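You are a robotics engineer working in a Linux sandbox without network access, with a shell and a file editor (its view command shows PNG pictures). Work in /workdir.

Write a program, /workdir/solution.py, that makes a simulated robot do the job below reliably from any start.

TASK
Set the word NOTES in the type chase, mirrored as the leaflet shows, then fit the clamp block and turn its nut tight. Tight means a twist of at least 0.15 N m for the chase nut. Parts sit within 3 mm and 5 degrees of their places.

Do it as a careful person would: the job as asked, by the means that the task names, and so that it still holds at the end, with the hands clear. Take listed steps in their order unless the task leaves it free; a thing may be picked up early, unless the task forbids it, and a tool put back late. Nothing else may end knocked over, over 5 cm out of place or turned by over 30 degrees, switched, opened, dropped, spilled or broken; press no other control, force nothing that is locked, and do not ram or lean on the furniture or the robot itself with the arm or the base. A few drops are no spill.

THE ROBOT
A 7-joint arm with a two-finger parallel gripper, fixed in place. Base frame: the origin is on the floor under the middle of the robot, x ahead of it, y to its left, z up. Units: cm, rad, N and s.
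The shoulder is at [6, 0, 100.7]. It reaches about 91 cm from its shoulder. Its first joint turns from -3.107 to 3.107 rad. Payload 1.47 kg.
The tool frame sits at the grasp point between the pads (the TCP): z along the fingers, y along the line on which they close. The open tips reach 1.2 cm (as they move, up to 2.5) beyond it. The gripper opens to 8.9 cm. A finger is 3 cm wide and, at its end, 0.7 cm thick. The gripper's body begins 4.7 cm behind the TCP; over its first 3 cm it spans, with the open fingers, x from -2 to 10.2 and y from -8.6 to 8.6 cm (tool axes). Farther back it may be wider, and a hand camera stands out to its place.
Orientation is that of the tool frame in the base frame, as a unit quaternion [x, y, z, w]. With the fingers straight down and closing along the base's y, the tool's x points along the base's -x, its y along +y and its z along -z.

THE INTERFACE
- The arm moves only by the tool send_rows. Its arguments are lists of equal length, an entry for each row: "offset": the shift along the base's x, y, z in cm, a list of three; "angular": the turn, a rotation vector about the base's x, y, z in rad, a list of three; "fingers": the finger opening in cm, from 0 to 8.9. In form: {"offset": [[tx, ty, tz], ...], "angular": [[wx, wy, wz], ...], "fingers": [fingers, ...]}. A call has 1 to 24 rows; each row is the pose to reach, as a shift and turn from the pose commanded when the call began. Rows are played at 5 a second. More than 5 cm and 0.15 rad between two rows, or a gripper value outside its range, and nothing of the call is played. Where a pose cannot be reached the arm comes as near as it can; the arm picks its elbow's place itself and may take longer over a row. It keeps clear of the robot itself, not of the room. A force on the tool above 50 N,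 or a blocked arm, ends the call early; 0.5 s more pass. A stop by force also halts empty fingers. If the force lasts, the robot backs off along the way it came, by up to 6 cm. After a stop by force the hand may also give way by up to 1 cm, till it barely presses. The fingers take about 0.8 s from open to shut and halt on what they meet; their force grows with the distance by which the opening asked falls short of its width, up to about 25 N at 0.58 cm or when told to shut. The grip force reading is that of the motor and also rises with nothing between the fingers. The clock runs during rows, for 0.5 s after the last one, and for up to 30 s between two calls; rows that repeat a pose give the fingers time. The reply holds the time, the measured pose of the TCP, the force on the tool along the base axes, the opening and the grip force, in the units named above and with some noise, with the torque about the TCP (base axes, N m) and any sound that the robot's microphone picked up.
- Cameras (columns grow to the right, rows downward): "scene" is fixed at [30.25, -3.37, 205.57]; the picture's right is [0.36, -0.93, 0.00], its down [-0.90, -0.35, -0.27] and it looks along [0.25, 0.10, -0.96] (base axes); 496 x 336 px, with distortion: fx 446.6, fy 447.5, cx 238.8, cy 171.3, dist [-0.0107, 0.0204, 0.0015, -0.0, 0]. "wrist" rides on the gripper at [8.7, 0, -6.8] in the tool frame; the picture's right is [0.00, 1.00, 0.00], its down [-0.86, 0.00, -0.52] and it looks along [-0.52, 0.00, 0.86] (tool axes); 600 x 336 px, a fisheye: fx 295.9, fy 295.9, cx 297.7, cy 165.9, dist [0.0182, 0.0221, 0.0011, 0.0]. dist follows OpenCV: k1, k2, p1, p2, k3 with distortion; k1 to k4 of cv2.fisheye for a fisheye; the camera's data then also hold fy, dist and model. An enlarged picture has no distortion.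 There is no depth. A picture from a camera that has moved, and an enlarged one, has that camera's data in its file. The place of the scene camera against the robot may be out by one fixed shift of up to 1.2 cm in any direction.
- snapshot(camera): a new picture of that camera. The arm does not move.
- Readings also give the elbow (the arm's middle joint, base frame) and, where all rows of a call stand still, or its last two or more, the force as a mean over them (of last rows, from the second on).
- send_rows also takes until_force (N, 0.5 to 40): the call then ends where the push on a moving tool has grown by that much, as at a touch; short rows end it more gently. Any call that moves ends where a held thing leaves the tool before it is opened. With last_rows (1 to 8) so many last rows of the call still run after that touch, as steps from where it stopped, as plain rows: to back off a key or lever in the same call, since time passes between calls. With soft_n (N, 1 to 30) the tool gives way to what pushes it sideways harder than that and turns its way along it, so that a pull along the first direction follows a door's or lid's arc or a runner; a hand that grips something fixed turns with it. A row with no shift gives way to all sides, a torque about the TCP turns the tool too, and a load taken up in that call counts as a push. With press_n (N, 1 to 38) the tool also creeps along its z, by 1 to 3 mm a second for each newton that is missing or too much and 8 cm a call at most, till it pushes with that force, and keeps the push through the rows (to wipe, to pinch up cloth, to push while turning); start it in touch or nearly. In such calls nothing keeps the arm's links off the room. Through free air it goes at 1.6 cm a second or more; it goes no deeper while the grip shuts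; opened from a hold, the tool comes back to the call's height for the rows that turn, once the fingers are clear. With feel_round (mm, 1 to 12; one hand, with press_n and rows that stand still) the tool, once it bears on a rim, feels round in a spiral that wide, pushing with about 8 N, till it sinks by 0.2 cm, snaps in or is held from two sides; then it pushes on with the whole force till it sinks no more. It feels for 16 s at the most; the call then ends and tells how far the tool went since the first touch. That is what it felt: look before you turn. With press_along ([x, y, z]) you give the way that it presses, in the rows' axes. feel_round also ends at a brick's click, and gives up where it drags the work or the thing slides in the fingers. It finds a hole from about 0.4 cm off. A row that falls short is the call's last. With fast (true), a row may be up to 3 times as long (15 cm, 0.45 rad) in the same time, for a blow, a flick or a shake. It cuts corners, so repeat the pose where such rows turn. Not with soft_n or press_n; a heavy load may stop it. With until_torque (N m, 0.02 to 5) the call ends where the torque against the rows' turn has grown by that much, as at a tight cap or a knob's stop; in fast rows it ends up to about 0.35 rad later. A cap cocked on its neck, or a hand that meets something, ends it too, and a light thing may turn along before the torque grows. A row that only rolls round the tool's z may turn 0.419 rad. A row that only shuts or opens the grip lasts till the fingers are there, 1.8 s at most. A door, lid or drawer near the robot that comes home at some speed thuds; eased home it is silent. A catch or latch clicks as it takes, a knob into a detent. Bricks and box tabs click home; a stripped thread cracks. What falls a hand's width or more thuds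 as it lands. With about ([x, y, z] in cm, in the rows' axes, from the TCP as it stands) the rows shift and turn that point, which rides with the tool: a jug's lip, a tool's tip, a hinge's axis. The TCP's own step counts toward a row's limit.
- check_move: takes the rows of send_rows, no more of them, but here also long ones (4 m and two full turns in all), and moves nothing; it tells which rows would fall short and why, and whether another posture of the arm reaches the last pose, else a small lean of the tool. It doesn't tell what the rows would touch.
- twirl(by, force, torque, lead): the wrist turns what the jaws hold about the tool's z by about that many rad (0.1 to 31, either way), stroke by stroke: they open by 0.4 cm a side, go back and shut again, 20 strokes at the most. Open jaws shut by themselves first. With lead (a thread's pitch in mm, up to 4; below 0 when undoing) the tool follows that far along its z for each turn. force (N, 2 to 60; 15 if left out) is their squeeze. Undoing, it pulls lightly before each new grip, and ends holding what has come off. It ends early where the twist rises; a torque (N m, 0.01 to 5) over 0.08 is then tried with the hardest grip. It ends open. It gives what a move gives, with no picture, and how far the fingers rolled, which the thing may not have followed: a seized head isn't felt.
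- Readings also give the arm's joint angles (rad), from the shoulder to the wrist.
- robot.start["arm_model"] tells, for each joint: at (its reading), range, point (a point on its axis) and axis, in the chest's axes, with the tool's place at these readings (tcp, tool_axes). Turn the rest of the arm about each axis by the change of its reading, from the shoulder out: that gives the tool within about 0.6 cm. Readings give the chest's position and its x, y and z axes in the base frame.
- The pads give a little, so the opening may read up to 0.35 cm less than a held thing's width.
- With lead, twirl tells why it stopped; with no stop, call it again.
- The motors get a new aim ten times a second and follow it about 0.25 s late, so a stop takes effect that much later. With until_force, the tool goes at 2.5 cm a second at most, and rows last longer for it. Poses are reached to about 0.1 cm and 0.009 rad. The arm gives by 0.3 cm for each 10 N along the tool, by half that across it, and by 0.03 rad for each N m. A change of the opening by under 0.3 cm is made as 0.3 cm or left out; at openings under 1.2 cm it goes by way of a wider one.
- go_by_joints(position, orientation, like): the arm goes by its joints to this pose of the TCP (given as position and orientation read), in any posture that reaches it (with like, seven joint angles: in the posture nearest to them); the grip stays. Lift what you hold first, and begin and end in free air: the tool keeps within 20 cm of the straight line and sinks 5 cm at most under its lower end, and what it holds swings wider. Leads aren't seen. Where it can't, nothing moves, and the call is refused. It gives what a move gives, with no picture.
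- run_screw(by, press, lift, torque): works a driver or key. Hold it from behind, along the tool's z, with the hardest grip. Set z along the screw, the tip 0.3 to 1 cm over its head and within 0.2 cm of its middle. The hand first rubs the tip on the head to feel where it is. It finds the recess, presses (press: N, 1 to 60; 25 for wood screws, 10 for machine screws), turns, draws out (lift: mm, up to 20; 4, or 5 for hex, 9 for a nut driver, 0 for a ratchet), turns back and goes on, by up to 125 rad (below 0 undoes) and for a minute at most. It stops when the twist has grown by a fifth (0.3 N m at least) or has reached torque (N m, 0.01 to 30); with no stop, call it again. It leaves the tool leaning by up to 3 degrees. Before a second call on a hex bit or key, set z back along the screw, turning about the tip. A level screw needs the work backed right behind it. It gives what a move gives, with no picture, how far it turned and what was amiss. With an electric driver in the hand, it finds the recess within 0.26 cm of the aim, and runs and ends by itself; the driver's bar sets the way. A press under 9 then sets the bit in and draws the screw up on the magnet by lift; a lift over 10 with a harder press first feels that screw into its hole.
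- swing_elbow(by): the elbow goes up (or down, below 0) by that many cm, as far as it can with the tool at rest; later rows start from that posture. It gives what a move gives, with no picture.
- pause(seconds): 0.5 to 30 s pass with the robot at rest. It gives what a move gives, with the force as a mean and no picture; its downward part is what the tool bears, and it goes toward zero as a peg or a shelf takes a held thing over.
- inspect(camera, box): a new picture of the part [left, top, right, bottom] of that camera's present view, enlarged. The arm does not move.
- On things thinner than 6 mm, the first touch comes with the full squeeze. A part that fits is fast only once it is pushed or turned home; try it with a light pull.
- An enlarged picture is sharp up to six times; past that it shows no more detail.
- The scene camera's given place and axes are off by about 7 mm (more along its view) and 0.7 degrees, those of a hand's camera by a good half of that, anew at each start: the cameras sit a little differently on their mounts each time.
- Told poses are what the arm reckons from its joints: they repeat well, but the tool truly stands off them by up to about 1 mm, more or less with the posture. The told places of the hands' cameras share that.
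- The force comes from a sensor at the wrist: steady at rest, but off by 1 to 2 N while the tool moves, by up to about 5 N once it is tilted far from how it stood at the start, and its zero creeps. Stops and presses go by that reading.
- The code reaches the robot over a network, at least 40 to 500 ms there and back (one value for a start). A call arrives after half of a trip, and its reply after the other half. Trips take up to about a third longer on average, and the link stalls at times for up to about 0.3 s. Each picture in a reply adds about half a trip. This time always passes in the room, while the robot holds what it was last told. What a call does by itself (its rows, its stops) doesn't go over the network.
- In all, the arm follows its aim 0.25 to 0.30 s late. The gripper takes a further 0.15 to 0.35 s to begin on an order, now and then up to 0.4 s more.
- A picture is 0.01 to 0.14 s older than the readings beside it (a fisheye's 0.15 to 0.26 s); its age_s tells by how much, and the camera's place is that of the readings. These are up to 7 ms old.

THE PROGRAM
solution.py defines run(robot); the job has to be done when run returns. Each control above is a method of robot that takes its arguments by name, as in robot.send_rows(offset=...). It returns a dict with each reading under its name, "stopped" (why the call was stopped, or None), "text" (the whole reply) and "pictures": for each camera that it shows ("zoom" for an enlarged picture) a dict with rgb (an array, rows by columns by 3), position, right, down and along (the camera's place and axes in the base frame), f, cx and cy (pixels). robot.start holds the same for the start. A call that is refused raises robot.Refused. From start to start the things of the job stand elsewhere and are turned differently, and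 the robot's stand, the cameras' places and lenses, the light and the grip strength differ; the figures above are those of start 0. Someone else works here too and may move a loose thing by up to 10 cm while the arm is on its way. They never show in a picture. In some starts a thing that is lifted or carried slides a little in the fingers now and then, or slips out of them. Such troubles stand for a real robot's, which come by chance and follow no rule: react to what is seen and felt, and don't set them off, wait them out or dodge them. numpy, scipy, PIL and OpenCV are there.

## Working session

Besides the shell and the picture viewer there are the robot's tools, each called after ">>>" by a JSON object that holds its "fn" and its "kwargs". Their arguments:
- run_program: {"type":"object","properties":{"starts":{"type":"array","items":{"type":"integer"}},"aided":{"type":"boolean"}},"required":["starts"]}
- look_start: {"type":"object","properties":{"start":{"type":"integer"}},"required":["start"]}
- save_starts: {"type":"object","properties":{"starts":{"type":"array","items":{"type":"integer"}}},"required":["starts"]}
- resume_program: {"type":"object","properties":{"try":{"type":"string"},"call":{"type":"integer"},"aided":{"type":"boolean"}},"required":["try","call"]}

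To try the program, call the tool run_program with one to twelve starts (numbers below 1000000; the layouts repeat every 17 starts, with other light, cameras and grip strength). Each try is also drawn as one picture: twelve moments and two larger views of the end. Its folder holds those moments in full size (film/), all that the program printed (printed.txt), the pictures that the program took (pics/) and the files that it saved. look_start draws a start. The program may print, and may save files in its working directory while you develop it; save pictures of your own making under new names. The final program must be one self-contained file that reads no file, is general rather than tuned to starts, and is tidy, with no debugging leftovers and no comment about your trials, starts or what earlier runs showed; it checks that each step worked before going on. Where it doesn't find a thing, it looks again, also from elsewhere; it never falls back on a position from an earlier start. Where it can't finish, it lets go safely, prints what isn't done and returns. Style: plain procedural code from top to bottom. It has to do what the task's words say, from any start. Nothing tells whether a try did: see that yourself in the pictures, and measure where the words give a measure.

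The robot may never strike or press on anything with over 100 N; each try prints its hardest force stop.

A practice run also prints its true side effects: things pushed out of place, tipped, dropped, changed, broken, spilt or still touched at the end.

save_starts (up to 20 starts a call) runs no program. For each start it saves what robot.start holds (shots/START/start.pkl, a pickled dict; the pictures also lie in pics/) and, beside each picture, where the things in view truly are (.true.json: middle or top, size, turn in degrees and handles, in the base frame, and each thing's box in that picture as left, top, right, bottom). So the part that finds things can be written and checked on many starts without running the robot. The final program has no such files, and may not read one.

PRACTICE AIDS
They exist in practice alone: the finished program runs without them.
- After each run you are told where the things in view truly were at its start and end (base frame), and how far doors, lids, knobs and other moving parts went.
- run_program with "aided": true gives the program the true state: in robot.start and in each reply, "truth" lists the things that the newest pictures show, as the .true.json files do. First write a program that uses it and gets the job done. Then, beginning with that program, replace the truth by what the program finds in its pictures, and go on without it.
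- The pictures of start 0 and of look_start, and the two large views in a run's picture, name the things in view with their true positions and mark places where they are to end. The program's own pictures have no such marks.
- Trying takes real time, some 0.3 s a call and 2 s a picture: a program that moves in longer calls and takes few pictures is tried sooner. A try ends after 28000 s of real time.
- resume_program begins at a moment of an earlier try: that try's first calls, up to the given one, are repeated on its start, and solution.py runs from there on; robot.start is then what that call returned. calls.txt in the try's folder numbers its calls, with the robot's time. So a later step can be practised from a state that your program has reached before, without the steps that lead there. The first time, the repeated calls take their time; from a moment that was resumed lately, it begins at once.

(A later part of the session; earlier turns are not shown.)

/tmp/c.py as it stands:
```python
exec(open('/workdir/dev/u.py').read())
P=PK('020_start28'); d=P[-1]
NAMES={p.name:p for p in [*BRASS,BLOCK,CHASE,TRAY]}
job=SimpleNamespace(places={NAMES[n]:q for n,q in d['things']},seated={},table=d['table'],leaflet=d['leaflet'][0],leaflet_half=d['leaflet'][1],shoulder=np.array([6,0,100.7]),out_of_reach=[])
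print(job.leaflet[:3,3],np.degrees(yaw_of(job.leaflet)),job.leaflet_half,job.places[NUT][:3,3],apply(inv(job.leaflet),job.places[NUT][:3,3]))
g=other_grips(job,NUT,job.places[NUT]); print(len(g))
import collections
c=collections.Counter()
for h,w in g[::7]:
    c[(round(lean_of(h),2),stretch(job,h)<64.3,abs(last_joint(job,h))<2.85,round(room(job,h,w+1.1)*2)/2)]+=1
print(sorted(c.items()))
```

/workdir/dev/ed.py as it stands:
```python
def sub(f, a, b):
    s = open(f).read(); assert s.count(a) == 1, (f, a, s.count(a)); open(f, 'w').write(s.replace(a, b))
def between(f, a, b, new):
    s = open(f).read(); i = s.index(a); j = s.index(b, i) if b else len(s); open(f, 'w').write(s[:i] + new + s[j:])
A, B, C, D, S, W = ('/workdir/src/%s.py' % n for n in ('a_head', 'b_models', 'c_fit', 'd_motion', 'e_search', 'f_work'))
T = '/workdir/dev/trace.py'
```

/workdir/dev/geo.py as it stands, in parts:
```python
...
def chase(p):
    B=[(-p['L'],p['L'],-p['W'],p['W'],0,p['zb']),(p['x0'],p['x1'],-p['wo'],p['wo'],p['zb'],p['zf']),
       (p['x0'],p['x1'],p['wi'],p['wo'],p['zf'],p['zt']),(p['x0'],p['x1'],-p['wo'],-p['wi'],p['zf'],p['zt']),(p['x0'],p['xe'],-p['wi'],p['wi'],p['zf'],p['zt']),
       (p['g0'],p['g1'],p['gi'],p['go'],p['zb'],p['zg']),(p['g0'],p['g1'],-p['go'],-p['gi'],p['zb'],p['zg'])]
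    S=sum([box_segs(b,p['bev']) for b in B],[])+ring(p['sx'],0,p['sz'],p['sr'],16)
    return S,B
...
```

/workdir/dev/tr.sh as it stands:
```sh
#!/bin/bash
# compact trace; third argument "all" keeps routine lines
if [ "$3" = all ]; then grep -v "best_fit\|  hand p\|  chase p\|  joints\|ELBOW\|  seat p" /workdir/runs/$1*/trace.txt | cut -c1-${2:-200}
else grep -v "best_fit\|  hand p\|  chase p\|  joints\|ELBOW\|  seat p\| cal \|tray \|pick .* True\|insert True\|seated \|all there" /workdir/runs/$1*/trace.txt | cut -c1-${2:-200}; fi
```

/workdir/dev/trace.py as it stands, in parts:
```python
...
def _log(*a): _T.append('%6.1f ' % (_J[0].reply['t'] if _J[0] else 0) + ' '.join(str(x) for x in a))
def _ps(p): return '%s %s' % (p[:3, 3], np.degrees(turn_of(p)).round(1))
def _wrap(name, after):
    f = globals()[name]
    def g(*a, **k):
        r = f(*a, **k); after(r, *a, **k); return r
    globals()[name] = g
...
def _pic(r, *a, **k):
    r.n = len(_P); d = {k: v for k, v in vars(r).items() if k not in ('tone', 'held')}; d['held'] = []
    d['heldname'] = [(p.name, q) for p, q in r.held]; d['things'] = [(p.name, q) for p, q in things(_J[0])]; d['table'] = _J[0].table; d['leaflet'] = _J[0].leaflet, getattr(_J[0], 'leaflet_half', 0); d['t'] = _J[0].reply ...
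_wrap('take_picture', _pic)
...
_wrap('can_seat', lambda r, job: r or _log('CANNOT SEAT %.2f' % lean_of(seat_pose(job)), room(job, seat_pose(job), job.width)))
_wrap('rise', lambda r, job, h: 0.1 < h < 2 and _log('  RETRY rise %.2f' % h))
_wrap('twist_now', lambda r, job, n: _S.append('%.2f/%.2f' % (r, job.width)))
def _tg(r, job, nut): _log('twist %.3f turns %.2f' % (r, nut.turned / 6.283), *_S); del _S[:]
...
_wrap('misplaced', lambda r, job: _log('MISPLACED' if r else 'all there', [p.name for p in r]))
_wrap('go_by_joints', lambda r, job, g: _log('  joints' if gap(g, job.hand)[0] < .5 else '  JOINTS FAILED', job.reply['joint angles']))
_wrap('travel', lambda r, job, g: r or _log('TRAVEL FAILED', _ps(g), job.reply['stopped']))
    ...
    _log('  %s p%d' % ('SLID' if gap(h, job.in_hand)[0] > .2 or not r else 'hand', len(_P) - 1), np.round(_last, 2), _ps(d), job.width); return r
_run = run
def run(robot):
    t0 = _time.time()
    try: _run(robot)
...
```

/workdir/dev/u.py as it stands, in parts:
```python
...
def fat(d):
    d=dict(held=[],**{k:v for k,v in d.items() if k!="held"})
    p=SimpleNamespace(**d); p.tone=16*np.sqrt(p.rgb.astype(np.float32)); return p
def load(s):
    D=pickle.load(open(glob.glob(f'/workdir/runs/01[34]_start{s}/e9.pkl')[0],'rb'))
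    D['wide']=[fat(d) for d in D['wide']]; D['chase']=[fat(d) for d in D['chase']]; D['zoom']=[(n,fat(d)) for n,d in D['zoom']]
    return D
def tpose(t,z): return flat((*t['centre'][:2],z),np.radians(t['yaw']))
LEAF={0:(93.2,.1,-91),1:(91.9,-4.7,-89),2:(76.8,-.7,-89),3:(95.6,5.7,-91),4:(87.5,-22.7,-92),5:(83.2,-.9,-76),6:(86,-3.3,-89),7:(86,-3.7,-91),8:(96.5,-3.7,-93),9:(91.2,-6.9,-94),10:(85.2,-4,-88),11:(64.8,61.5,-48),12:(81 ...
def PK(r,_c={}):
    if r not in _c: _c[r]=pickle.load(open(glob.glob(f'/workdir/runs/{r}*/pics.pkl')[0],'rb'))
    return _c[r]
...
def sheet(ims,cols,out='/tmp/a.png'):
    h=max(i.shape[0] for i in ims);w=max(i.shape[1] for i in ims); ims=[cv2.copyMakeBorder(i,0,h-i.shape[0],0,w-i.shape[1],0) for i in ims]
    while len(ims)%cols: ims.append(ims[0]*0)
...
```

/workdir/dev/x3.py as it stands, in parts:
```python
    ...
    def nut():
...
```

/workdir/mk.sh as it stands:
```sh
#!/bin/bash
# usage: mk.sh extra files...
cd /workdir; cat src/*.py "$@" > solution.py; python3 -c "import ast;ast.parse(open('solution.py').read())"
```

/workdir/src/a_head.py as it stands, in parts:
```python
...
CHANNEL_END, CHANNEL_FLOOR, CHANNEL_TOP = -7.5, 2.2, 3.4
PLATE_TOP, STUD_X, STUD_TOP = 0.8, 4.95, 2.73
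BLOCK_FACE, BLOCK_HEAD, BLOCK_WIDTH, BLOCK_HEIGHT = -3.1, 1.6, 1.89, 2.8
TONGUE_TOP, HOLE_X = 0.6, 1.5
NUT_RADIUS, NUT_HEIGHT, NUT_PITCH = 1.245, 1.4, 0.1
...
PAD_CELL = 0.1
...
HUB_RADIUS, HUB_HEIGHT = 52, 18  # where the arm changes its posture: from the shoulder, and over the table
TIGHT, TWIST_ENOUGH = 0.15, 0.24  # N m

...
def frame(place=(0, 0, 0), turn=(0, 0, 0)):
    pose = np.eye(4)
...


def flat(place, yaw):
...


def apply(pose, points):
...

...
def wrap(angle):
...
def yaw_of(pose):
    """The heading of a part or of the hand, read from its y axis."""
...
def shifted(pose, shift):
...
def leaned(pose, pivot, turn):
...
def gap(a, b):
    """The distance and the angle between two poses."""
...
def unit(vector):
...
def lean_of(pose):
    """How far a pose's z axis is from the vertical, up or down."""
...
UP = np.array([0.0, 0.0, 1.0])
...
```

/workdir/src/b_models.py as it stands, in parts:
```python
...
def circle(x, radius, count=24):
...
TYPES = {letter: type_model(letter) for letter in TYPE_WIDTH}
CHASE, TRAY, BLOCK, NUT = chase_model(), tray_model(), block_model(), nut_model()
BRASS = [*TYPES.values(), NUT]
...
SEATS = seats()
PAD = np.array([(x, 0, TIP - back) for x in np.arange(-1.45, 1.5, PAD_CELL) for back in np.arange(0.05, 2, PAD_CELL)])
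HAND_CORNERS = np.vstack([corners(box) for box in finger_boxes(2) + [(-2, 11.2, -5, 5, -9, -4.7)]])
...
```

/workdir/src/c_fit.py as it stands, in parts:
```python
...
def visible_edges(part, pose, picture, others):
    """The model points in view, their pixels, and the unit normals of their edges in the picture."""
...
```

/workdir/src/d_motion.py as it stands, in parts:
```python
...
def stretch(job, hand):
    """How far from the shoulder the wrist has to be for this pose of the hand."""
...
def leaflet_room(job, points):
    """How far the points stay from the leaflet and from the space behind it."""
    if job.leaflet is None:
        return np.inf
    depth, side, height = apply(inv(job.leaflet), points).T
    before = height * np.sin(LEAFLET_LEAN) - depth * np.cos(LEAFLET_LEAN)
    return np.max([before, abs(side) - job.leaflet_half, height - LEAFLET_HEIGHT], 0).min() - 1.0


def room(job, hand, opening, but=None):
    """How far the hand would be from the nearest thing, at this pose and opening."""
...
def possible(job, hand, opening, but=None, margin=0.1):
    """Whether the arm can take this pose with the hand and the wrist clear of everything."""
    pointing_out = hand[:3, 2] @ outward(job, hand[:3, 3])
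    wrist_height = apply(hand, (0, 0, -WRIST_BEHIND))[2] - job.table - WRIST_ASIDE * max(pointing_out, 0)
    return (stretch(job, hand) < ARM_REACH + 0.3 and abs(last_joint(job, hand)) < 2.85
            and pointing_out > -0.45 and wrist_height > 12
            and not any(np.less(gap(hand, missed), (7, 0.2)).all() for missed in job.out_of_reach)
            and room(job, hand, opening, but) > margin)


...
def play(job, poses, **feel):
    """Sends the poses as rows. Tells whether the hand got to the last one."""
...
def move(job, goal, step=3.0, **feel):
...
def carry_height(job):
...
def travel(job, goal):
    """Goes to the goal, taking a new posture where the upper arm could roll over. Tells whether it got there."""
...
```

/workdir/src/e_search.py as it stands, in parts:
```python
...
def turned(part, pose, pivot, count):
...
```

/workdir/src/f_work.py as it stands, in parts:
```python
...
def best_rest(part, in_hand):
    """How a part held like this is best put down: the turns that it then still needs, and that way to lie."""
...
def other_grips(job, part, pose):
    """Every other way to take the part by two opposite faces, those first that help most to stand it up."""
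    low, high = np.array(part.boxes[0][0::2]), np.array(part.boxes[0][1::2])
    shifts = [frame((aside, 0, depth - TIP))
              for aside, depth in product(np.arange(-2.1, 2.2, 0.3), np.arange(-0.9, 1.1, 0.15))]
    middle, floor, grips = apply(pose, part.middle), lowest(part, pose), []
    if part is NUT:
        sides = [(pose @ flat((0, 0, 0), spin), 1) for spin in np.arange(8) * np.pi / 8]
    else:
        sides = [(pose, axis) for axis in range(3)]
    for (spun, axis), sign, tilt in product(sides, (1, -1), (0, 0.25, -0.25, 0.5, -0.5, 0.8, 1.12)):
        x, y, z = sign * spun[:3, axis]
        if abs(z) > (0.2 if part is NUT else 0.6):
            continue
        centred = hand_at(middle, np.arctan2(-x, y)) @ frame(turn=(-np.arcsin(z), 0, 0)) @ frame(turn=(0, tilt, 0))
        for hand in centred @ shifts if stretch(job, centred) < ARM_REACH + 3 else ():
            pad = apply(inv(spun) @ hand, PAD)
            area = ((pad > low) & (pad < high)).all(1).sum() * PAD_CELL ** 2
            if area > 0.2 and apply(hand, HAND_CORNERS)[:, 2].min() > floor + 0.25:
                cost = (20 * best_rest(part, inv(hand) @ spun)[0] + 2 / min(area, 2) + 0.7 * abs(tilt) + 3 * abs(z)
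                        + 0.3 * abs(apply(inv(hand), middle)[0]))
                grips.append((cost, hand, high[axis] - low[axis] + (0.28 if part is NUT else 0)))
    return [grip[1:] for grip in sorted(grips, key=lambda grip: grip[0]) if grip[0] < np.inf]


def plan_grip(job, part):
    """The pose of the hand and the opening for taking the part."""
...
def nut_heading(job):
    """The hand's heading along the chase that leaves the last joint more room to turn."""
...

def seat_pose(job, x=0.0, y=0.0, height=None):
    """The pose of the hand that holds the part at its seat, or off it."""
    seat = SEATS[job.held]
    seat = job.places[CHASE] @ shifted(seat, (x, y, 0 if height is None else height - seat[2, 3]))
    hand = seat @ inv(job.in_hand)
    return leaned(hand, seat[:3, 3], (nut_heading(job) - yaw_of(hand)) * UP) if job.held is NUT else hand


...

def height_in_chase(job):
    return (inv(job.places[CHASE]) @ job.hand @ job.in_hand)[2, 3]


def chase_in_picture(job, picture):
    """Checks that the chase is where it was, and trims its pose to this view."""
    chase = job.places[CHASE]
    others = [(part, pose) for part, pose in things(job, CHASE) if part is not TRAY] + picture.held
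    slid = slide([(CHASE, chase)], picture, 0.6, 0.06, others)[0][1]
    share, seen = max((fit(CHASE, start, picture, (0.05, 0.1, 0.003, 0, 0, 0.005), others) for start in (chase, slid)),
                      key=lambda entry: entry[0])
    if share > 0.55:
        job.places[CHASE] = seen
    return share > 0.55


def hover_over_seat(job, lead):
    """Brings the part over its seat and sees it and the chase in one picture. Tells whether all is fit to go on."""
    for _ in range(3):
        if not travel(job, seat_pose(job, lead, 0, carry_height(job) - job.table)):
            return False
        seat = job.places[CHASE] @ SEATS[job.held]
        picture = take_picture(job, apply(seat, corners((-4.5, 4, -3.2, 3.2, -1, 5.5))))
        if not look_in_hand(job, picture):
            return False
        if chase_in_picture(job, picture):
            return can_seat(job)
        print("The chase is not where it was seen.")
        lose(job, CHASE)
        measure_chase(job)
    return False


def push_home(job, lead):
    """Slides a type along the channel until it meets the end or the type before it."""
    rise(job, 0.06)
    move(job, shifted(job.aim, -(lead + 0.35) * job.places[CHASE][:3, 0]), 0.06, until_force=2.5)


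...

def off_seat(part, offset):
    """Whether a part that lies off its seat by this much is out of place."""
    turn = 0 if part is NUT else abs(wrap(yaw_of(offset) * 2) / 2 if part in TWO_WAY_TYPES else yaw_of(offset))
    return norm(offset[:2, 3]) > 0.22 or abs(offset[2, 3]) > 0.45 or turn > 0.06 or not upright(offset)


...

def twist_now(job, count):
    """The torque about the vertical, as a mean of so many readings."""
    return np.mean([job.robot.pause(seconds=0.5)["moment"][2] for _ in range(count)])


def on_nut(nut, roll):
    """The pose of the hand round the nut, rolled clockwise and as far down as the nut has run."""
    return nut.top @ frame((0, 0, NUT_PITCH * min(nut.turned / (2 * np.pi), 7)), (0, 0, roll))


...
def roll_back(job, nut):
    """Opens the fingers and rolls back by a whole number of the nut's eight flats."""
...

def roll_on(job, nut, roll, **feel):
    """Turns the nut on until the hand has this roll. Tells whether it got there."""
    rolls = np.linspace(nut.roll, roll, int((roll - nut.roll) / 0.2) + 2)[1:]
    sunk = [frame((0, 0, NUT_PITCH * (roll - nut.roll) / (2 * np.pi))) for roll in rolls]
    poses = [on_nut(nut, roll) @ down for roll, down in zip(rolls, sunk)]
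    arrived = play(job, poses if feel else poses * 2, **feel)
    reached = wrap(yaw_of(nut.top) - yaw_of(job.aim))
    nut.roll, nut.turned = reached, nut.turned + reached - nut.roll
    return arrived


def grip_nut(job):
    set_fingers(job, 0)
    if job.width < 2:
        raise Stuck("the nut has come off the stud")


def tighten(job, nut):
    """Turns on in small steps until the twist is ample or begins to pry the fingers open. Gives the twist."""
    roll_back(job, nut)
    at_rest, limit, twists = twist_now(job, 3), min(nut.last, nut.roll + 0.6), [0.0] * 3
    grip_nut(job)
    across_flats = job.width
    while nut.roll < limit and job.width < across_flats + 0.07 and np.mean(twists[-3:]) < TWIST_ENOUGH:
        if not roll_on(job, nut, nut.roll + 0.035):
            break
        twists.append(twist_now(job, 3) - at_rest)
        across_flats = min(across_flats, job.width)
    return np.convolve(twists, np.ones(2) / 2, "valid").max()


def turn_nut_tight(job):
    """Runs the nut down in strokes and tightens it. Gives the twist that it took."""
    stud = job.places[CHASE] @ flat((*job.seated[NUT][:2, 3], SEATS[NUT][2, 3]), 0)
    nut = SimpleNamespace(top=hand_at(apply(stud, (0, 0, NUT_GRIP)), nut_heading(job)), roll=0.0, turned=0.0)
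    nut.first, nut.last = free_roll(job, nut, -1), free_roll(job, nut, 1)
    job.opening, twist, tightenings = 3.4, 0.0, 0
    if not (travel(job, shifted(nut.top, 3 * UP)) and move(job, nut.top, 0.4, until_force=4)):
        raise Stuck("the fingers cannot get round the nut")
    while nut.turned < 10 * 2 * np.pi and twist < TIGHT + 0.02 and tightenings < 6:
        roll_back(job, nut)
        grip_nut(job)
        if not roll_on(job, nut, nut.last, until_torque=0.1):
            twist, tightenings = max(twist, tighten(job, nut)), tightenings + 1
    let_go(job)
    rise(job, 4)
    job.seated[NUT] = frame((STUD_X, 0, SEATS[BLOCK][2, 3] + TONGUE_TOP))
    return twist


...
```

```bash
cd /workdir; python3 - <<'E'
exec(open('/workdir/dev/ed.py').read())
sub(W, "(0, 0.25, -0.25, 0.5, -0.5, 0.8, 1.12)", "TILTS")
sub(A, "TIGHT, TWIST_ENOUGH = 0.15, 0.24  # N m", "TILTS = (0, 0.25, -0.25, 0.5, -0.5, 0.65, 0.8, 0.95, 1.12)  # of the hand, about the line on which it closes\nTIGHT, TWIST_ENOUGH = 0.15, 0.22  # N m")
sub(A, "TONGUE_TOP, HOLE_X = 0.6, 1.5", "TONGUE_TOP, HOLE_X, BLOCK_PLAY = 0.6, 1.5, 0.18")
sub(D, "wrist_height > 12", "wrist_height > 11")
between(W, 'def height_in_chase(', 'def chase_in_picture(', '''def from_seat(job):
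    """Where the part in the hand is, along the chase's axes and from its seat."""
    return (inv(job.places[CHASE] @ SEATS[job.held]) @ job.hand @ job.in_hand)[:3, 3]


''')
between(W, 'def seat_pose(', 'def from_seat(', '''def seat_pose(job, x, y, z):
    """The pose of the hand that holds the part this far from its seat."""
    seat = job.places[CHASE] @ SEATS[job.held] @ frame((x, y, z))
    hand = seat @ inv(job.in_hand)
    return leaned(hand, seat[:3, 3], (nut_heading(job) - yaw_of(hand)) * UP) if job.held is NUT else hand


def can_seat(job):
    """Whether the part lies in the hand so that it can be let go at its seat, or just short of it."""
    hand = seat_pose(job, 0.1, 0, 0.2)
    return hand[2, 2] < -0.985 and possible(job, hand, job.width, margin=0.02)


''')
sub(W, '''        if not travel(job, seat_pose(job, lead, 0, carry_height(job) - job.table)):
            return False
        seat = job.places[CHASE] @ SEATS[job.held]
''', '''        seat = job.places[CHASE] @ SEATS[job.held]
        if not travel(job, seat_pose(job, lead, 0, carry_height(job) - seat[2, 3])):
            return False
''')
between(W, 'def push_home(', 'def off_seat(', '''def push_home(job):
    """Slides a type along the channel until it meets the end or the type before it."""
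    rise(job, 0.06)
    move(job, shifted(job.aim, -(from_seat(job)[0] + 0.45) * job.places[CHASE][:3, 0]), 0.06, until_force=2.5)


def feel_for_word(job):
    """Brings the block's face against the last type, which tells how the block lies in the hand along the chase."""
    if not move(job, shifted(job.aim, -1.4 * job.places[CHASE][:3, 0]), 0.06, until_force=2.5):
        job.in_hand = job.in_hand @ frame((-from_seat(job)[0] - BLOCK_PLAY, 0, 0))


def insert(job):
    """Lowers the part onto its seat, trying round it where it does not go in. Tells whether it got there."""
    part = job.held
    if part in TYPES.values():
        lead, mouth, deep_enough = 0.3, CHANNEL_TOP, 0.5
        offsets = [(0.3, y) for y in (0, 0.1, -0.1, 0.2, -0.2)] + [(0.9, y) for y in (0, 0.12, -0.12)]
    else:
        lead, mouth, deep_enough = (0.0, STUD_TOP, 0.3) if part is NUT else (0.7, STUD_TOP, 0.7)
        offsets = sorted(product(0.14 * np.arange(-2, 3), (0, 0.12, -0.12)), key=norm)
    if not hover_over_seat(job, lead):
        return False
    start, above = from_seat(job)[2], mouth + 0.3 - SEATS[part][2, 3]
    if not move(job, seat_pose(job, lead, 0, above), 0.3, until_force=4):
        above = from_seat(job)[2] + 0.3
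        rise(job, 0.3)
    lag = job.places[CHASE][:3, :2].T @ (job.aim[:3, 3] - job.hand[:3, 3])
    if part is BLOCK:
        feel_for_word(job)
    for x, y in offsets + lag:
        move(job, seat_pose(job, x, y, above), 0.3)
        move(job, seat_pose(job, x, y, -0.6), 0.12, until_force=4)
        if from_seat(job)[2] < deep_enough:
            if part in TYPES.values():
                push_home(job)
            return True
        rise(job, above - from_seat(job)[2])
    rise(job, start - above)
    return False


''')
between(W, 'def twist_now(', 'def on_nut(', '')
between(W, 'def roll_on(', 'def grip_nut(', '''def roll_on(job, nut, roll, **feel):
    """Turns the nut on until the hand has this roll. Tells whether it got there."""
    rolls = np.linspace(nut.roll, roll, int((roll - nut.roll) / 0.2) + 2)[1:]
    arrived = play(job, [on_nut(nut, roll, roll - nut.roll) for roll in rolls], **feel)
    reached = wrap(yaw_of(nut.top) - yaw_of(job.aim))
    nut.roll, nut.turned = reached, nut.turned + reached - nut.roll
    return arrived


''')
sub(W, '''def on_nut(nut, roll):
    """The pose of the hand round the nut, rolled clockwise and as far down as the nut has run."""
    return nut.top @ frame((0, 0, NUT_PITCH * min(nut.turned / (2 * np.pi), 7)), (0, 0, roll))''',
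'''def on_nut(nut, roll, further=0.0):
    """The pose of the hand round the nut, rolled clockwise and as far down as the nut has been turned."""
    return nut.top @ frame((0, 0, NUT_PITCH * min((nut.turned + further) / (2 * np.pi), 7)), (0, 0, roll))''')
between(W, 'def tighten(', 'def turn_nut_tight(', '''def tighten(job, nut):
    """Turns on in short rolls until the twist is ample or pries the fingers open. Gives the greatest twist."""
    roll_back(job, nut)
    at_rest, twist = job.reply["moment"][2], 0.0
    grip_nut(job)
    across_flats = job.width
    while twist < TWIST_ENOUGH and job.width < across_flats + 0.09 and nut.roll + 0.19 < nut.last:
        if not roll_on(job, nut, nut.roll + 0.19):
            break
        twist, across_flats = max(twist, job.reply["moment"][2] - at_rest), min(across_flats, job.width)
    return twist


''')
sub(W, "twist < TIGHT + 0.02 and tightenings < 6", "twist < TIGHT + 0.04 and tightenings < 4")
sub(T, "_wrap('rise', lambda r, job, h: 0.1 < h < 2 and _log('  RETRY rise %.2f' % h))\n", """_rise = rise
def rise(job, h):
    if job.held and 0.07 < h < 2 and CHASE in job.places and norm(from_seat(job)) < 4: _log('  RETRY', from_seat(job))
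    return _rise(job, h)
_ffw = feel_for_word
def feel_for_word(job):
    a = job.in_hand; _ffw(job); _log('  felt', (inv(a) @ job.in_hand)[:3, 3], job.reply['wrist_force'])
""")
sub(T, "_wrap('twist_now', lambda r, job, n: _S.append('%.2f/%.2f' % (r, job.width)))", "_wrap('roll_on', lambda r, job, nut, roll, **k: k or _S.append('%.2f/%.2f' % (job.reply['moment'][2], job.width)))")
sub(T, "_wrap('go_by_joints', lambda r, job, g: _log('  joints' if gap(g, job.hand)[0] < .5 else '  JOINTS FAILED', job.reply['joint angles']))", "_wrap('go_by_joints', lambda r, job, g: _log('  joints', job.reply['joint angles']) if gap(g, job.hand)[0] < .5 else _log('  JOINTS FAILED', job.reply['joint angles'], _ps(job.hand), _ps(g), _R[-1:]))")
sub(T, "_run = run\ndef run(robot):\n", """_run = run; _R = []
class _Rb:
    def __init__(s, r): s.r = r
    def __getattr__(s, n):
        f = getattr(s.r, n)
        if n in ('start', 'Refused'): return f
        def g(**k):
            try: return f(**k)
            except s.r.Refused as e: _R.append(str(e)[:160]); raise
        return g
def run(robot):
    robot = _Rb(robot)
""")
E
python3 /tmp/c.py | cut -c1-60; cat >> /tmp/c.py <<'E'
t=time.time(); h,o=plan_grip(job,NUT); print(lean_of(h),np.degrees(yaw_of(h)),o,room(job,h,o),time.time()-t, apply(inv(h),job.places[NUT][:3,3]))
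E
python3 /tmp/c.py | tail -1
```

```text
[57.807 55.265 73.924] 41.57612987414924 21.280142 [79.357 3
642
[((np.float64(0.5), np.False_, np.False_, -2.5), 2), ((np.fl
0.9500000000000001 -112.49999999346345 3.5800000000000005 0.19635183862417804 0.5225081443786621 [-1.591 -0.     3.144]
```

```bash
cd /workdir; python3 - <<'E'
exec(open('/workdir/dev/ed.py').read())
between(W, '            pad = apply(inv(spun) @ hand, PAD)', '                grips.append(', '''            pad = apply(inv(spun) @ hand, PAD)
            touched = pad[((pad > low) & (pad < high)).all(1)]
            area = len(touched) * PAD_CELL ** 2
            if area > 0.2 and apply(hand, HAND_CORNERS)[:, 2].min() > floor + 0.25:
                cost = (20 * best_rest(part, inv(hand) @ spun)[0] + 2 / min(area, 2) + 0.7 * abs(tilt) + 3 * abs(z)
                        + norm(touched.mean(0) - part.middle))
''')
sub(W, '''    start, above = from_seat''', '''    start, above = from_seat''')
E
cat >> /tmp/c.py <<'E'
for h,w in [(h,w) for h,w in g if possible(job,h,w+.5,margin=.04)][:6]:
    m=apply(inv(h),apply(job.places[NUT],NUT.middle)); ap=apply(h,(-1.5,0,2.5))-job.places[NUT][:3,3]
    print('%.2f %.0f'%(lean_of(h),np.degrees(yaw_of(h))),m,'apex fwd %.2f up %.2f'%(ap@unit(h[:3,2]*(1,1,0)),ap[2]),'room %.2f %.2f'%(room(job,h,w+1.1),room(job,h,w+.5)),'stretch %.1f'%stretch(job,h))
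E
python3 /tmp/c.py | tail -7
```

```text
0.9500000000000001 -112.49999999346345 3.5800000000000005 0.19635183862417804 0.5361943244934082 [-1.591 -0.     3.144]
0.95 -112 [-0.9   0.    2.35] apex fwd -0.23 up 0.27 room 0.09 0.24 stretch 62.5
0.95 -112 [-1.2 -0.   2.2] apex fwd 0.07 up 0.43 room -0.04 0.13 stretch 62.6
0.95 -112 [-1.2   0.    2.35] apex fwd -0.05 up 0.52 room 0.01 0.25 stretch 62.6
0.95 -112 [-0.9 -0.   2.5] apex fwd -0.35 up 0.36 room 0.14 0.25 stretch 62.4
0.95 -112 [-1.5 -0.   2.2] apex fwd 0.24 up 0.68 room -0.12 0.06 stretch 62.7
0.95 -112 [-1.2 -0.   2.5] apex fwd -0.17 up 0.61 room 0.07 0.27 stretch 62.5
```

```bash
cd /workdir; python3 - <<'E'
exec(open('/workdir/dev/ed.py').read())
sub(W, "np.arange(8) * np.pi / 8]", "np.arange(16) * np.pi / 16]")
sub(D, ".min() - 1.0", ".min() - 0.7")
E
cat > dev/t12.py <<'E'
exec(open('/workdir/dev/u.py').read())
import json
def layout(s):
    T={}
    for c in ('scene','wrist'):
        d=json.load(open(f'/workdir/shots/{s}/pics/000_{c}.true.json'))
        for t in (d if isinstance(d,list) else d['things']): T[t['name']]=t
    pl={}
    for L in TYPES:
        n=f'letter {L.lower()} type'
        if n in T: pl[TYPES[L]]=tpose(T[n],74.5)
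    for n,p in (('clamp block',BLOCK),('chase nut',NUT),('type chase',CHASE),('type tray',TRAY)):
        if n in T: pl[p]=tpose(T[n],74)
    x,y,a=LEAF[s]; a=np.radians(a+90)
    return SimpleNamespace(places=pl,seated={},table=74,leaflet=flat((x-9.36*np.cos(a),y-9.36*np.sin(a),74),a),leaflet_half=21.3,shoulder=np.array([6,0,100.7]),out_of_reach=[])
if __name__=='__main__':
  for s in range(17):
    job=layout(s); out=[]
    if CHASE not in job.places: print(s,'no chase'); continue
    for p in SEATS:
        if p not in job.places: out.append(p.name[-3:]+'?'); continue
        q=job.places[p]; r=norm(q[:2,3]-(6,0))
        try:
            h,o=plan_grip(job,p); out.append('%s r%.0f'%(p.name[-1] if 'type' in p.name else p.name[-5:],r)+(' L%.2f rm%.1f'%(lean_of(h),room(job,h,o)) if lean_of(h)>.02 else ''))
        except Stuck: out.append(p.name+' STUCK r%.0f'%r)
        job.seated[p]=SEATS[p]; del job.places[p]
    print(s,'chase r%.0f'%norm(job.places[CHASE][:2,3]-(6,0)),'; '.join(out))
E
python3 dev/t12.py
```

```text
0 no chase
1 no chase
2 chase r45 S r48; E r42; T r48; O r41; N r42; block r45; nut r55
3 chase r65 S r62; E r66; T r69; O r59; N r56; block r59; nut r73 L0.25 rm0.4
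4 no chase
5 chase r55 S r56; E r48; T r55; O r49; N r50; block r63; nut r45
6 chase r55 S r59; E r57; T r62; O r53; N r52; block r64; nut r40
7 chase r55 S r50; E r49; T r54; O r45; N r43; block r62; nut r66
8 chase r65 S r71; E r70; T r75 L0.25 rm0.5; O r66; N r64; block r73; nut r50
9 no chase
10 no chase
11 chase r62 S r63; E r63; T r67; O r58; N r56; block r57; nut r83 L0.95 rm0.4
12 chase r55 S r51; E r54; T r57; O r47; N r44; block r46; nut r59
13 chase r55 S r59; E r61; T r64; O r55; N r52; block r41; nut r62
14 chase r50 S r59; E r66; T r67; O r57; N r53; block r35; nut r59
15 chase r55 S r60; E r62; T r65; O r56; N r53; block r65; nut r58
16 no chase
```

```bash
cd /workdir; ./mk.sh; python3 -m pyflakes solution.py 2>&1 | head; cat > dev/lint.py <<'E'
import ast,builtins,re,sys
src=open('/workdir/solution.py').read(); t=ast.parse(src)
names={n.id for n in ast.walk(t) if isinstance(n,ast.Name) and isinstance(n.ctx,ast.Store)}|{n.name for n in ast.walk(t) if isinstance(n,(ast.FunctionDef,ast.ClassDef))}|{n.arg for n in ast.walk(t) if isinstance(n,ast.arg)}|{(n.asname or n.name) for n in ast.walk(t) if isinstance(n,ast.alias)}|{n.name for n in ast.walk(t) if isinstance(n,ast.ExceptHandler)}
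used=[n.id for n in ast.walk(t) if isinstance(n,ast.Name) and isinstance(n.ctx,ast.Load)]
print('undefined',{u for u in used if u not in names and not hasattr(builtins,u)})
print('unused',{n for n in names if n and n not in used and n!='_'})
for f in ast.walk(t):
    if isinstance(f,ast.FunctionDef):
        st={n.id for n in ast.walk(f) if isinstance(n,ast.Name) and isinstance(n.ctx,ast.Store)}|{a.arg for a in f.args.args}; ld={n.id for n in ast.walk(f) if isinstance(n,ast.Name) and isinstance(n.ctx,ast.Load)}
        if st-ld-{'_'}: print(f.name,'unused locals',st-ld-{'_'})
print('long',[i+1 for i,l in enumerate(src.split('\n')) if len(l)>120], len(src.split('\n')),'lines')
E
python3 dev/lint.py; ./mk.sh dev/trace.py
```

```text
python3.13: No module named pyflakes
undefined set()
unused {'run', 'tangent'}
long [] 1588 lines
```

>>> {"fn": "run_program", "kwargs": {"starts": [28,25,34]}}

```text
start 28: the program crashed; ended at 660 s after 372 calls; force stops 0; side effects: chase nut is still touched; picture: runs/022_start28/film.png
truly, at the start (base frame, cm): letter s type middle [35.9, 55.1, 75.7], turned -53.0 degrees; letter e type middle [23.1, 61.1, 75.7], turned -53.0 degrees; letter t type middle [29.9, 63.1, 75.7], turned -53.0 degrees; letter o type middle [29.1, 53.1, 75.7], turned -53.0 degrees; letter n type middle [32.1, 49.1, 75.7], turned -53.0 degrees; clamp block middle [58.4, 21.8, 75.5], turned -146.0 degrees; chase nut middle [79.4, 38.8, 74.7], turned -118.0 degrees; letter m type middle [26.1, 57.1, 75.7], turned -53.0 degrees; type tray middle [30.3, 57.1, 74.5], turned -53.0 degrees; letter h type middle [32.9, 59.1, 75.7], turned -53.0 degrees
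truly, at the end (base frame, cm): letter s type middle [46.6, 46.4, 77.6], turned -45.0 degrees; letter e type middle [47.6, 45.5, 77.6], turned -45.0 degrees; letter t type middle [48.6, 44.5, 77.6], turned -45.0 degrees; letter o type middle [49.8, 43.3, 77.6], turned -45.0 degrees; letter n type middle [51.1, 42.0, 77.6], turned -45.0 degrees; clamp block middle [53.9, 39.1, 76.5], turned -45.0 degrees; chase nut middle [79.4, 38.8, 77.2], turned -118.0 degrees; leaflet middle [64.8, 61.5, 87.3], turned -48.0 degrees; type chase middle [51.5, 41.6, 75.8], turned -45.0 degrees
The type T has slipped out of the fingers.
The clamp block did not go in; it is taken anew.
Traceback (most recent call last):
  File "solution.py", line 1670, in run
    try: _run(robot)
         ~~~~^^^^^^^
  File "solution.py", line 1577, in run
    set_part(job, NUT)
    ~~~~~~~~^^^^^^^^^^
  File "solution.py", line 1599, in g
    r = f(*a, **k); after(r, *a, **k); return r
  File "solution.py", line 1436, in set_part
    if not (look_in_hand(job) and can_seat(job)):
                                  ~~~~~~~~^^^^^
  File "solution.py", line 1599, in g
    r = f(*a, **k); after(r, *a, **k); return r
                    ~~~~~^^^^^^^^^^^^
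  File "solution.py", line 1630, in <lambda>
    _wrap('can_seat', lambda r, job: r or _log('CANNOT SEAT %.2f' % lean_of(seat_pose(job)), room(job, seat_pose(job), job.width)))
                                                                            ~~~~~~~~~^^^^^
TypeError: seat_pose() missing 3 required positional arguments: 'x', 'y', and 'z'

start 25: the program crashed; ended at 145 s after 85 calls; force stops 0; side effects: type t is still touched; picture: runs/022_start25/film.png
truly, at the start (base frame, cm): letter s type middle [76.1, 12.4, 75.7], turned -96.0 degrees; letter e type middle [70.8, 25.5, 75.7], turned -96.0 degrees; letter t type middle [77.1, 22.4, 75.7], turned -96.0 degrees; letter o type middle [69.8, 15.6, 75.7], turned -96.0 degrees; letter n type middle [69.3, 10.6, 75.7], turned -96.0 degrees; clamp block middle [72.2, -30.9, 75.5], turned -46.0 degrees; chase nut middle [54.2, -14.4, 74.7], turned -84.0 degrees
truly, at the end (base frame, cm): letter s type middle [70.8, -0.1, 77.6], turned -90.0 degrees; letter e type middle [70.8, -1.5, 77.6], turned -90.0 degrees; letter t type middle [77.1, 22.4, 78.1], turned -96.0 degrees; letter o type middle [69.8, 15.6, 75.7], turned -96.0 degrees; letter n type middle [75.9, 11.9, 75.7], turned -93.0 degrees; clamp block middle [72.2, -30.9, 75.5], turned -46.0 degrees; chase nut middle [54.2, -14.4, 74.7], turned -84.0 degrees; letter h type middle [76.6, 17.4, 75.7], turned -96.0 degrees; type tray middle [73.3, 17.7, 74.5], turned -96.0 degrees; letter m type middle [70.3, 20.5, 75.7], turned -96.0 degrees; type chase middle [70.8, -7.0, 75.8], turned -90.0 degrees; leaflet middle [96.5, -3.7, 87.3], turned -93.0 degrees
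Traceback (most recent call last):
  File "solution.py", line 1670, in run
    try: _run(robot)
         ~~~~^^^^^^^
  File "solution.py", line 1575, in run
    set_word(job)
    ~~~~~~~~^^^^^
  File "solution.py", line 1465, in set_word
    set_part(job, part)
    ~~~~~~~~^^^^^^^^^^^
  File "solution.py", line 1599, in g
    r = f(*a, **k); after(r, *a, **k); return r
  File "solution.py", line 1436, in set_part
    if not (look_in_hand(job) and can_seat(job)):
                                  ~~~~~~~~^^^^^
  File "solution.py", line 1599, in g
    r = f(*a, **k); after(r, *a, **k); return r
                    ~~~~~^^^^^^^^^^^^
  File "solution.py", line 1630, in <lambda>
    _wrap('can_seat', lambda r, job: r or _log('CANNOT SEAT %.2f' % lean_of(seat_pose(job)), room(job, seat_pose(job), job.width)))
                                                                            ~~~~~~~~~^^^^^
TypeError: seat_pose() missing 3 required positional arguments: 'x', 'y', and 'z'

start 34: the program ran to its end; ended at 546 s after 291 calls; force stops 0; side effects: none; picture: runs/022_start34/film.png
truly, at the start (base frame, cm): letter s type middle [73.6, 22.7, 75.7], turned -77.0 degrees; letter e type middle [64.5, 33.5, 75.7], turned -77.0 degrees; letter t type middle [71.4, 32.5, 75.7], turned -77.0 degrees; letter o type middle [66.6, 23.7, 75.7], turned -77.0 degrees; letter n type middle [67.7, 18.9, 75.7], turned -77.0 degrees; clamp block middle [75.7, -20.6, 75.5], turned 28.0 degrees; chase nut middle [68.0, -15.9, 74.7], turned 85.0 degrees
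truly, at the end (base frame, cm): letter s type middle [65.8, 4.9, 77.6], turned -90.0 degrees; letter e type middle [65.8, 3.5, 77.6], turned -90.0 degrees; letter t type middle [65.8, 2.1, 77.6], turned -90.0 degrees; letter o type middle [65.8, 0.4, 77.6], turned -90.0 degrees; letter n type middle [65.8, -1.4, 77.6], turned -90.0 degrees; clamp block middle [65.8, -5.5, 76.5], turned -90.0 degrees; chase nut middle [65.8, -7.0, 76.5], turned 73.0 degrees; type chase middle [65.8, -2.0, 75.8], turned -90.0 degrees; leaflet middle [93.2, 0.1, 87.3], turned -91.0 degrees; type tray middle [69.3, 26.9, 74.5], turned -77.0 degrees; letter h type middle [72.5, 27.6, 75.7], turned -77.0 degrees; letter m type middle [65.5, 28.6, 75.7], turned -77.0 degrees
NOTES is set and clamped; the nut took 0.25 N m.
```

```bash
cd /workdir; python3 - <<'E'
exec(open('/workdir/dev/ed.py').read())
sub(T, "r = f(*a, **k); after(r, *a, **k); return r", "r = f(*a, **k)\n        try: after(r, *a, **k)\n        except Exception as e: _log('trace error', name, e)\n        return r")
sub(T, "lean_of(seat_pose(job)), room(job, seat_pose(job), job.width)", "lean_of(seat_pose(job, 0, 0, 0)), room(job, seat_pose(job, .1, 0, .2), job.width)")
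E
for s in 28 34; do echo == $s; dev/tr.sh 022_start$s 260 | head -44; done; grep -h "insert" runs/022*/trace.txt | cut -c8- | tr '\n' ';'
```

```text
== 28
 188.7 SLIP stopped in row 6: the held thing left the tool; the commanded pose is now the measured one 0.0 dict_values([[array([39.79, 53.4 , 80.78])]])
 227.6   RETRY [0.32 0.02 1.1 ]
 231.7   RETRY [0.37 0.17 1.21]
 236.0   RETRY [0.31 0.03 1.08]
 240.1   RETRY [0.28 0.34 1.25]
 244.8   RETRY [ 0.38 -0.05  0.99]
 258.2   NOT AT SEAT p44 type T [0.91] False
 269.5   ANYWAY [45, 46, 47] type T [48.75 44.41 77.38] 0.89 mid [49.02 44.16 77.34] up [-0.01  0.02  1.  ] z [-0.01 -0.02  1.  ]
 324.0   JOINTS FAILED [0.354, 0.236, 0.468, 1.918, -0.122, 1.018, -1.484] [42.61 36.91 91.92] [ -68.5 -166.3   -0. ] [ 49.23   0.29 105.14] [-170.2   -0.6  -58.3] ['it found no way there; nothing moved']
 412.8   SLID p65 [0.46 0.91 0.91 0.91 0.91] [ 0.08  0.01 -0.22] [ 0.2 -1.5 -0. ] 1.88
 468.0   SLID p74 [0.77 0.89 0.89 0.46 0.65] [-0.3   0.02  0.26] [0.5 0.6 0.1] 1.88
 473.6   felt [-0.64  0.    0.  ] [0.0, 0.0, 1.2]
 535.5 insert False [ 0.32 -0.12  4.8 ]
 546.6 PUT DOWN [59.19 17.49 80.4 ] lean 0.01 [0.246, 0.504, 0.082, 1.854, -0.07, 0.785, -1.557]
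 578.8   felt [-0.15  0.   -0.  ] [0.8, -1.4, -0.3]
 638.1   GRIP nut lean 0.95 roll -0.00 3.5800000000000005
 650.6   GRIP nut lean 0.95 roll -0.00 3.5800000000000005
 660.1   SLID p90 [0.94 0.96 0.95 0.94 0.94] [0.01 0.   0.26] [-0.4  0.   0.9] 2.48
real 650 s
== 34
 140.1   GRIP type T lean 0.06 roll 0.06 2.97
 145.2   GRIP type T lean 0.05 roll 0.05 2.97
 248.6   GRIP clamp block lean 0.02 roll -0.01 2.99
 253.4   GRIP clamp block lean 0.02 roll -0.01 2.99
 261.3   SLID p44 [0.78 0.86 0.86 0.81 0.77] [-0.14  0.03  0.16] [0.7 0.6 0.1] 1.94
 278.5   felt [-0.  0.  0.] [-0.3, -0.9, -0.6]
 524.2 twist 0.250 turns 6.02 0.24/2.47
real 543 s
insert True [-0.14  0.01  0.07];insert True [-0.07 -0.04  0.1 ];insert True [0.01 0.01 0.22];insert True [ 0.02 -0.02  0.22];insert True [0.44 0.02 0.19];insert True [-0.02  0.04  0.15];insert True [-0.01  0.03  0.25];insert True [-0.04  0.03  0.21];insert False [ 0.32 -0.12  4.8 ];insert True [0.03 0.08 0.43];insert True [ 0.   -0.    0.12];insert True [ 0.04 -0.01  0.07];insert True [0.02 0.01 0.11];insert True [ 0.04 -0.01  0.12];insert True [0.02 0.02 0.1 ];insert True [-0.06 -0.01  0.18];insert True [-0.01 -0.02  0.04];
```

```bash
cd /workdir; grep -v "joints\|ELBOW" runs/022_start28/trace.txt | awk '($1>185 && $1<300) || ($1>455 && $1<482)|| ($1>560 && $1<600)' | cut -c1-130; cat > dev/v3.py <<'E'
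# usage: v3.py run cols height idx...   overlays of believed poses
exec(open('/workdir/dev/u.py').read())
NAMES={p.name:p for p in [*BRASS,BLOCK,CHASE]}
P=PK(sys.argv[1]); ims=[]; h=int(sys.argv[3])
for i in map(int,sys.argv[4:]):
    p=fat(P[i]); it=[(NAMES[n],q) for n,q in P[i]['heldname']+P[i]['things'] if n in NAMES]
    k=h/p.rgb.shape[0]; im=cv2.resize((255*(p.rgb[:,:,::-1]/255.)**.6).astype('u1'),None,fx=k,fy=k,interpolation=cv2.INTER_AREA)
    for part,pose in it:
        for q in visible_edges(part,pose,p,[o for o in it if o[0] is not part])[1]: cv2.circle(im,tuple(np.round(((q+.5)*k-.5)*8).astype(int)),5,(0,0,255),-1,shift=3)
    cv2.putText(im,str(i),(4,14),0,.45,(0,255,0),1); ims.append(im)
sheet(ims,int(sys.argv[2]))
E
python3 dev/v3.py 022_start28 3 420 41 42 43 44 74 75
```

```text
 185.8 pick type T True 1.88
 185.8   hand p34 [0.97 0.96 0.96 0.97 0.98] [ 0.05 -0.    0.  ] [-0.2  0.  -0.2] 1.88
 188.7 SLIP stopped in row 6: the held thing left the tool; the commanded pose is now the measured one 0.0 dict_values([[array([39
 196.4   best_fit p36 type T 0.98 [35.56 57.66 74.48] [  0.    0.  -48.1]
 196.4   best_fit p37 type H 0.97 [33.07 59.12 74.62] [  0.   -0.  -52.8]
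 196.4   best_fit p38 type N 0.96 [32.19 49.27 74.35] [  0.   -0.  -53.3]
 196.4   best_fit p39 type O 0.95 [29.26 53.26 74.45] [  0.   -0.  -53.2]
 196.4   best_fit p40 type M 0.95 [26.29 57.24 74.44] [  0.    0.  -53.3]
 209.9   best_fit p41 type T 0.95 [35.59 57.5  74.33] [  0.    0.  -47.9]
 218.0 pick type T True 1.88
 218.0   hand p42 [0.93 0.92 0.92 0.92 0.87] [0.01 0.   0.  ] [0.1 0.  0. ] 1.88
 221.3   hand p43 [0.91 0.9  0.9  0.9  0.85] [-0.01 -0.    0.  ] [-0.1  0.  -0.3] 1.88
 221.3   chase p43 [0.72 0.72] [0.   0.02 0.  ] [0. 0. 0.]
 227.6   RETRY [0.32 0.02 1.1 ]
 231.7   RETRY [0.37 0.17 1.21]
 236.0   RETRY [0.31 0.03 1.08]
 240.1   RETRY [0.28 0.34 1.25]
 244.8   RETRY [ 0.38 -0.05  0.99]
 254.9 insert True [0.44 0.02 0.19]
 258.2   chase p44 [0.75 0.75] [0.03 0.   0.  ] [ 0.  0. -0.]
 258.2   NOT AT SEAT p44 type T [0.91] False
 269.5   ANYWAY [45, 46, 47] type T [48.75 44.41 77.38] 0.89 mid [49.02 44.16 77.34] up [-0.01  0.02  1.  ] z [-0.01 -0.02  1.  ]
 295.9   best_fit p48 type T 0.90 [49.01 44.12 76.33] [  0.    0.  -44.6]
 455.3   best_fit p72 clamp block 0.90 [58.25 21.62 73.75] [  -0.    -0.  -145.9]
 463.2 pick clamp block True 1.88
 463.2   hand p73 [0.76 0.84 0.84 0.79 0.75] [ 0.01 -0.02  0.  ] [-0.6  0.  -0.1] 1.88
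 468.0   SLID p74 [0.77 0.89 0.89 0.46 0.65] [-0.3   0.02  0.26] [0.5 0.6 0.1] 1.88
 468.0   chase p74 [0.86 0.86] [ 0.06 -0.01  0.  ] [0.  0.  0.1]
 473.6   felt [-0.64  0.    0.  ] [0.0, 0.0, 1.2]
 567.4 pick clamp block True 1.92
 567.4   hand p78 [0.81 0.85 0.85 0.8  0.74] [ 0.08 -0.01  0.  ] [-0.7 -0.   0.3] 1.92
 571.1   hand p79 [0.82 0.89 0.89 0.64 0.42] [ 0.02 -0.01  0.  ] [ 0.2 -0.   0.1] 1.92
 571.1   chase p79 [0.85 0.85] [ 0.08 -0.01  0.  ] [ 0.  -0.   0.1]
 578.8   felt [-0.15  0.   -0.  ] [0.8, -1.4, -0.3]
 583.9 insert True [0.03 0.08 0.43]
 587.4   chase p80 [0.76 0.76] [-0.01  0.01  0.  ] [0. 0. 0.]
 587.4   seat p80 clamp block [0.91] [ 0.   -0.05  0.  ] [ 0.   0.  -0.4]
 587.4 seated clamp block [ 0.   -0.05  0.  ] [ 0.   0.  -0.4]
```

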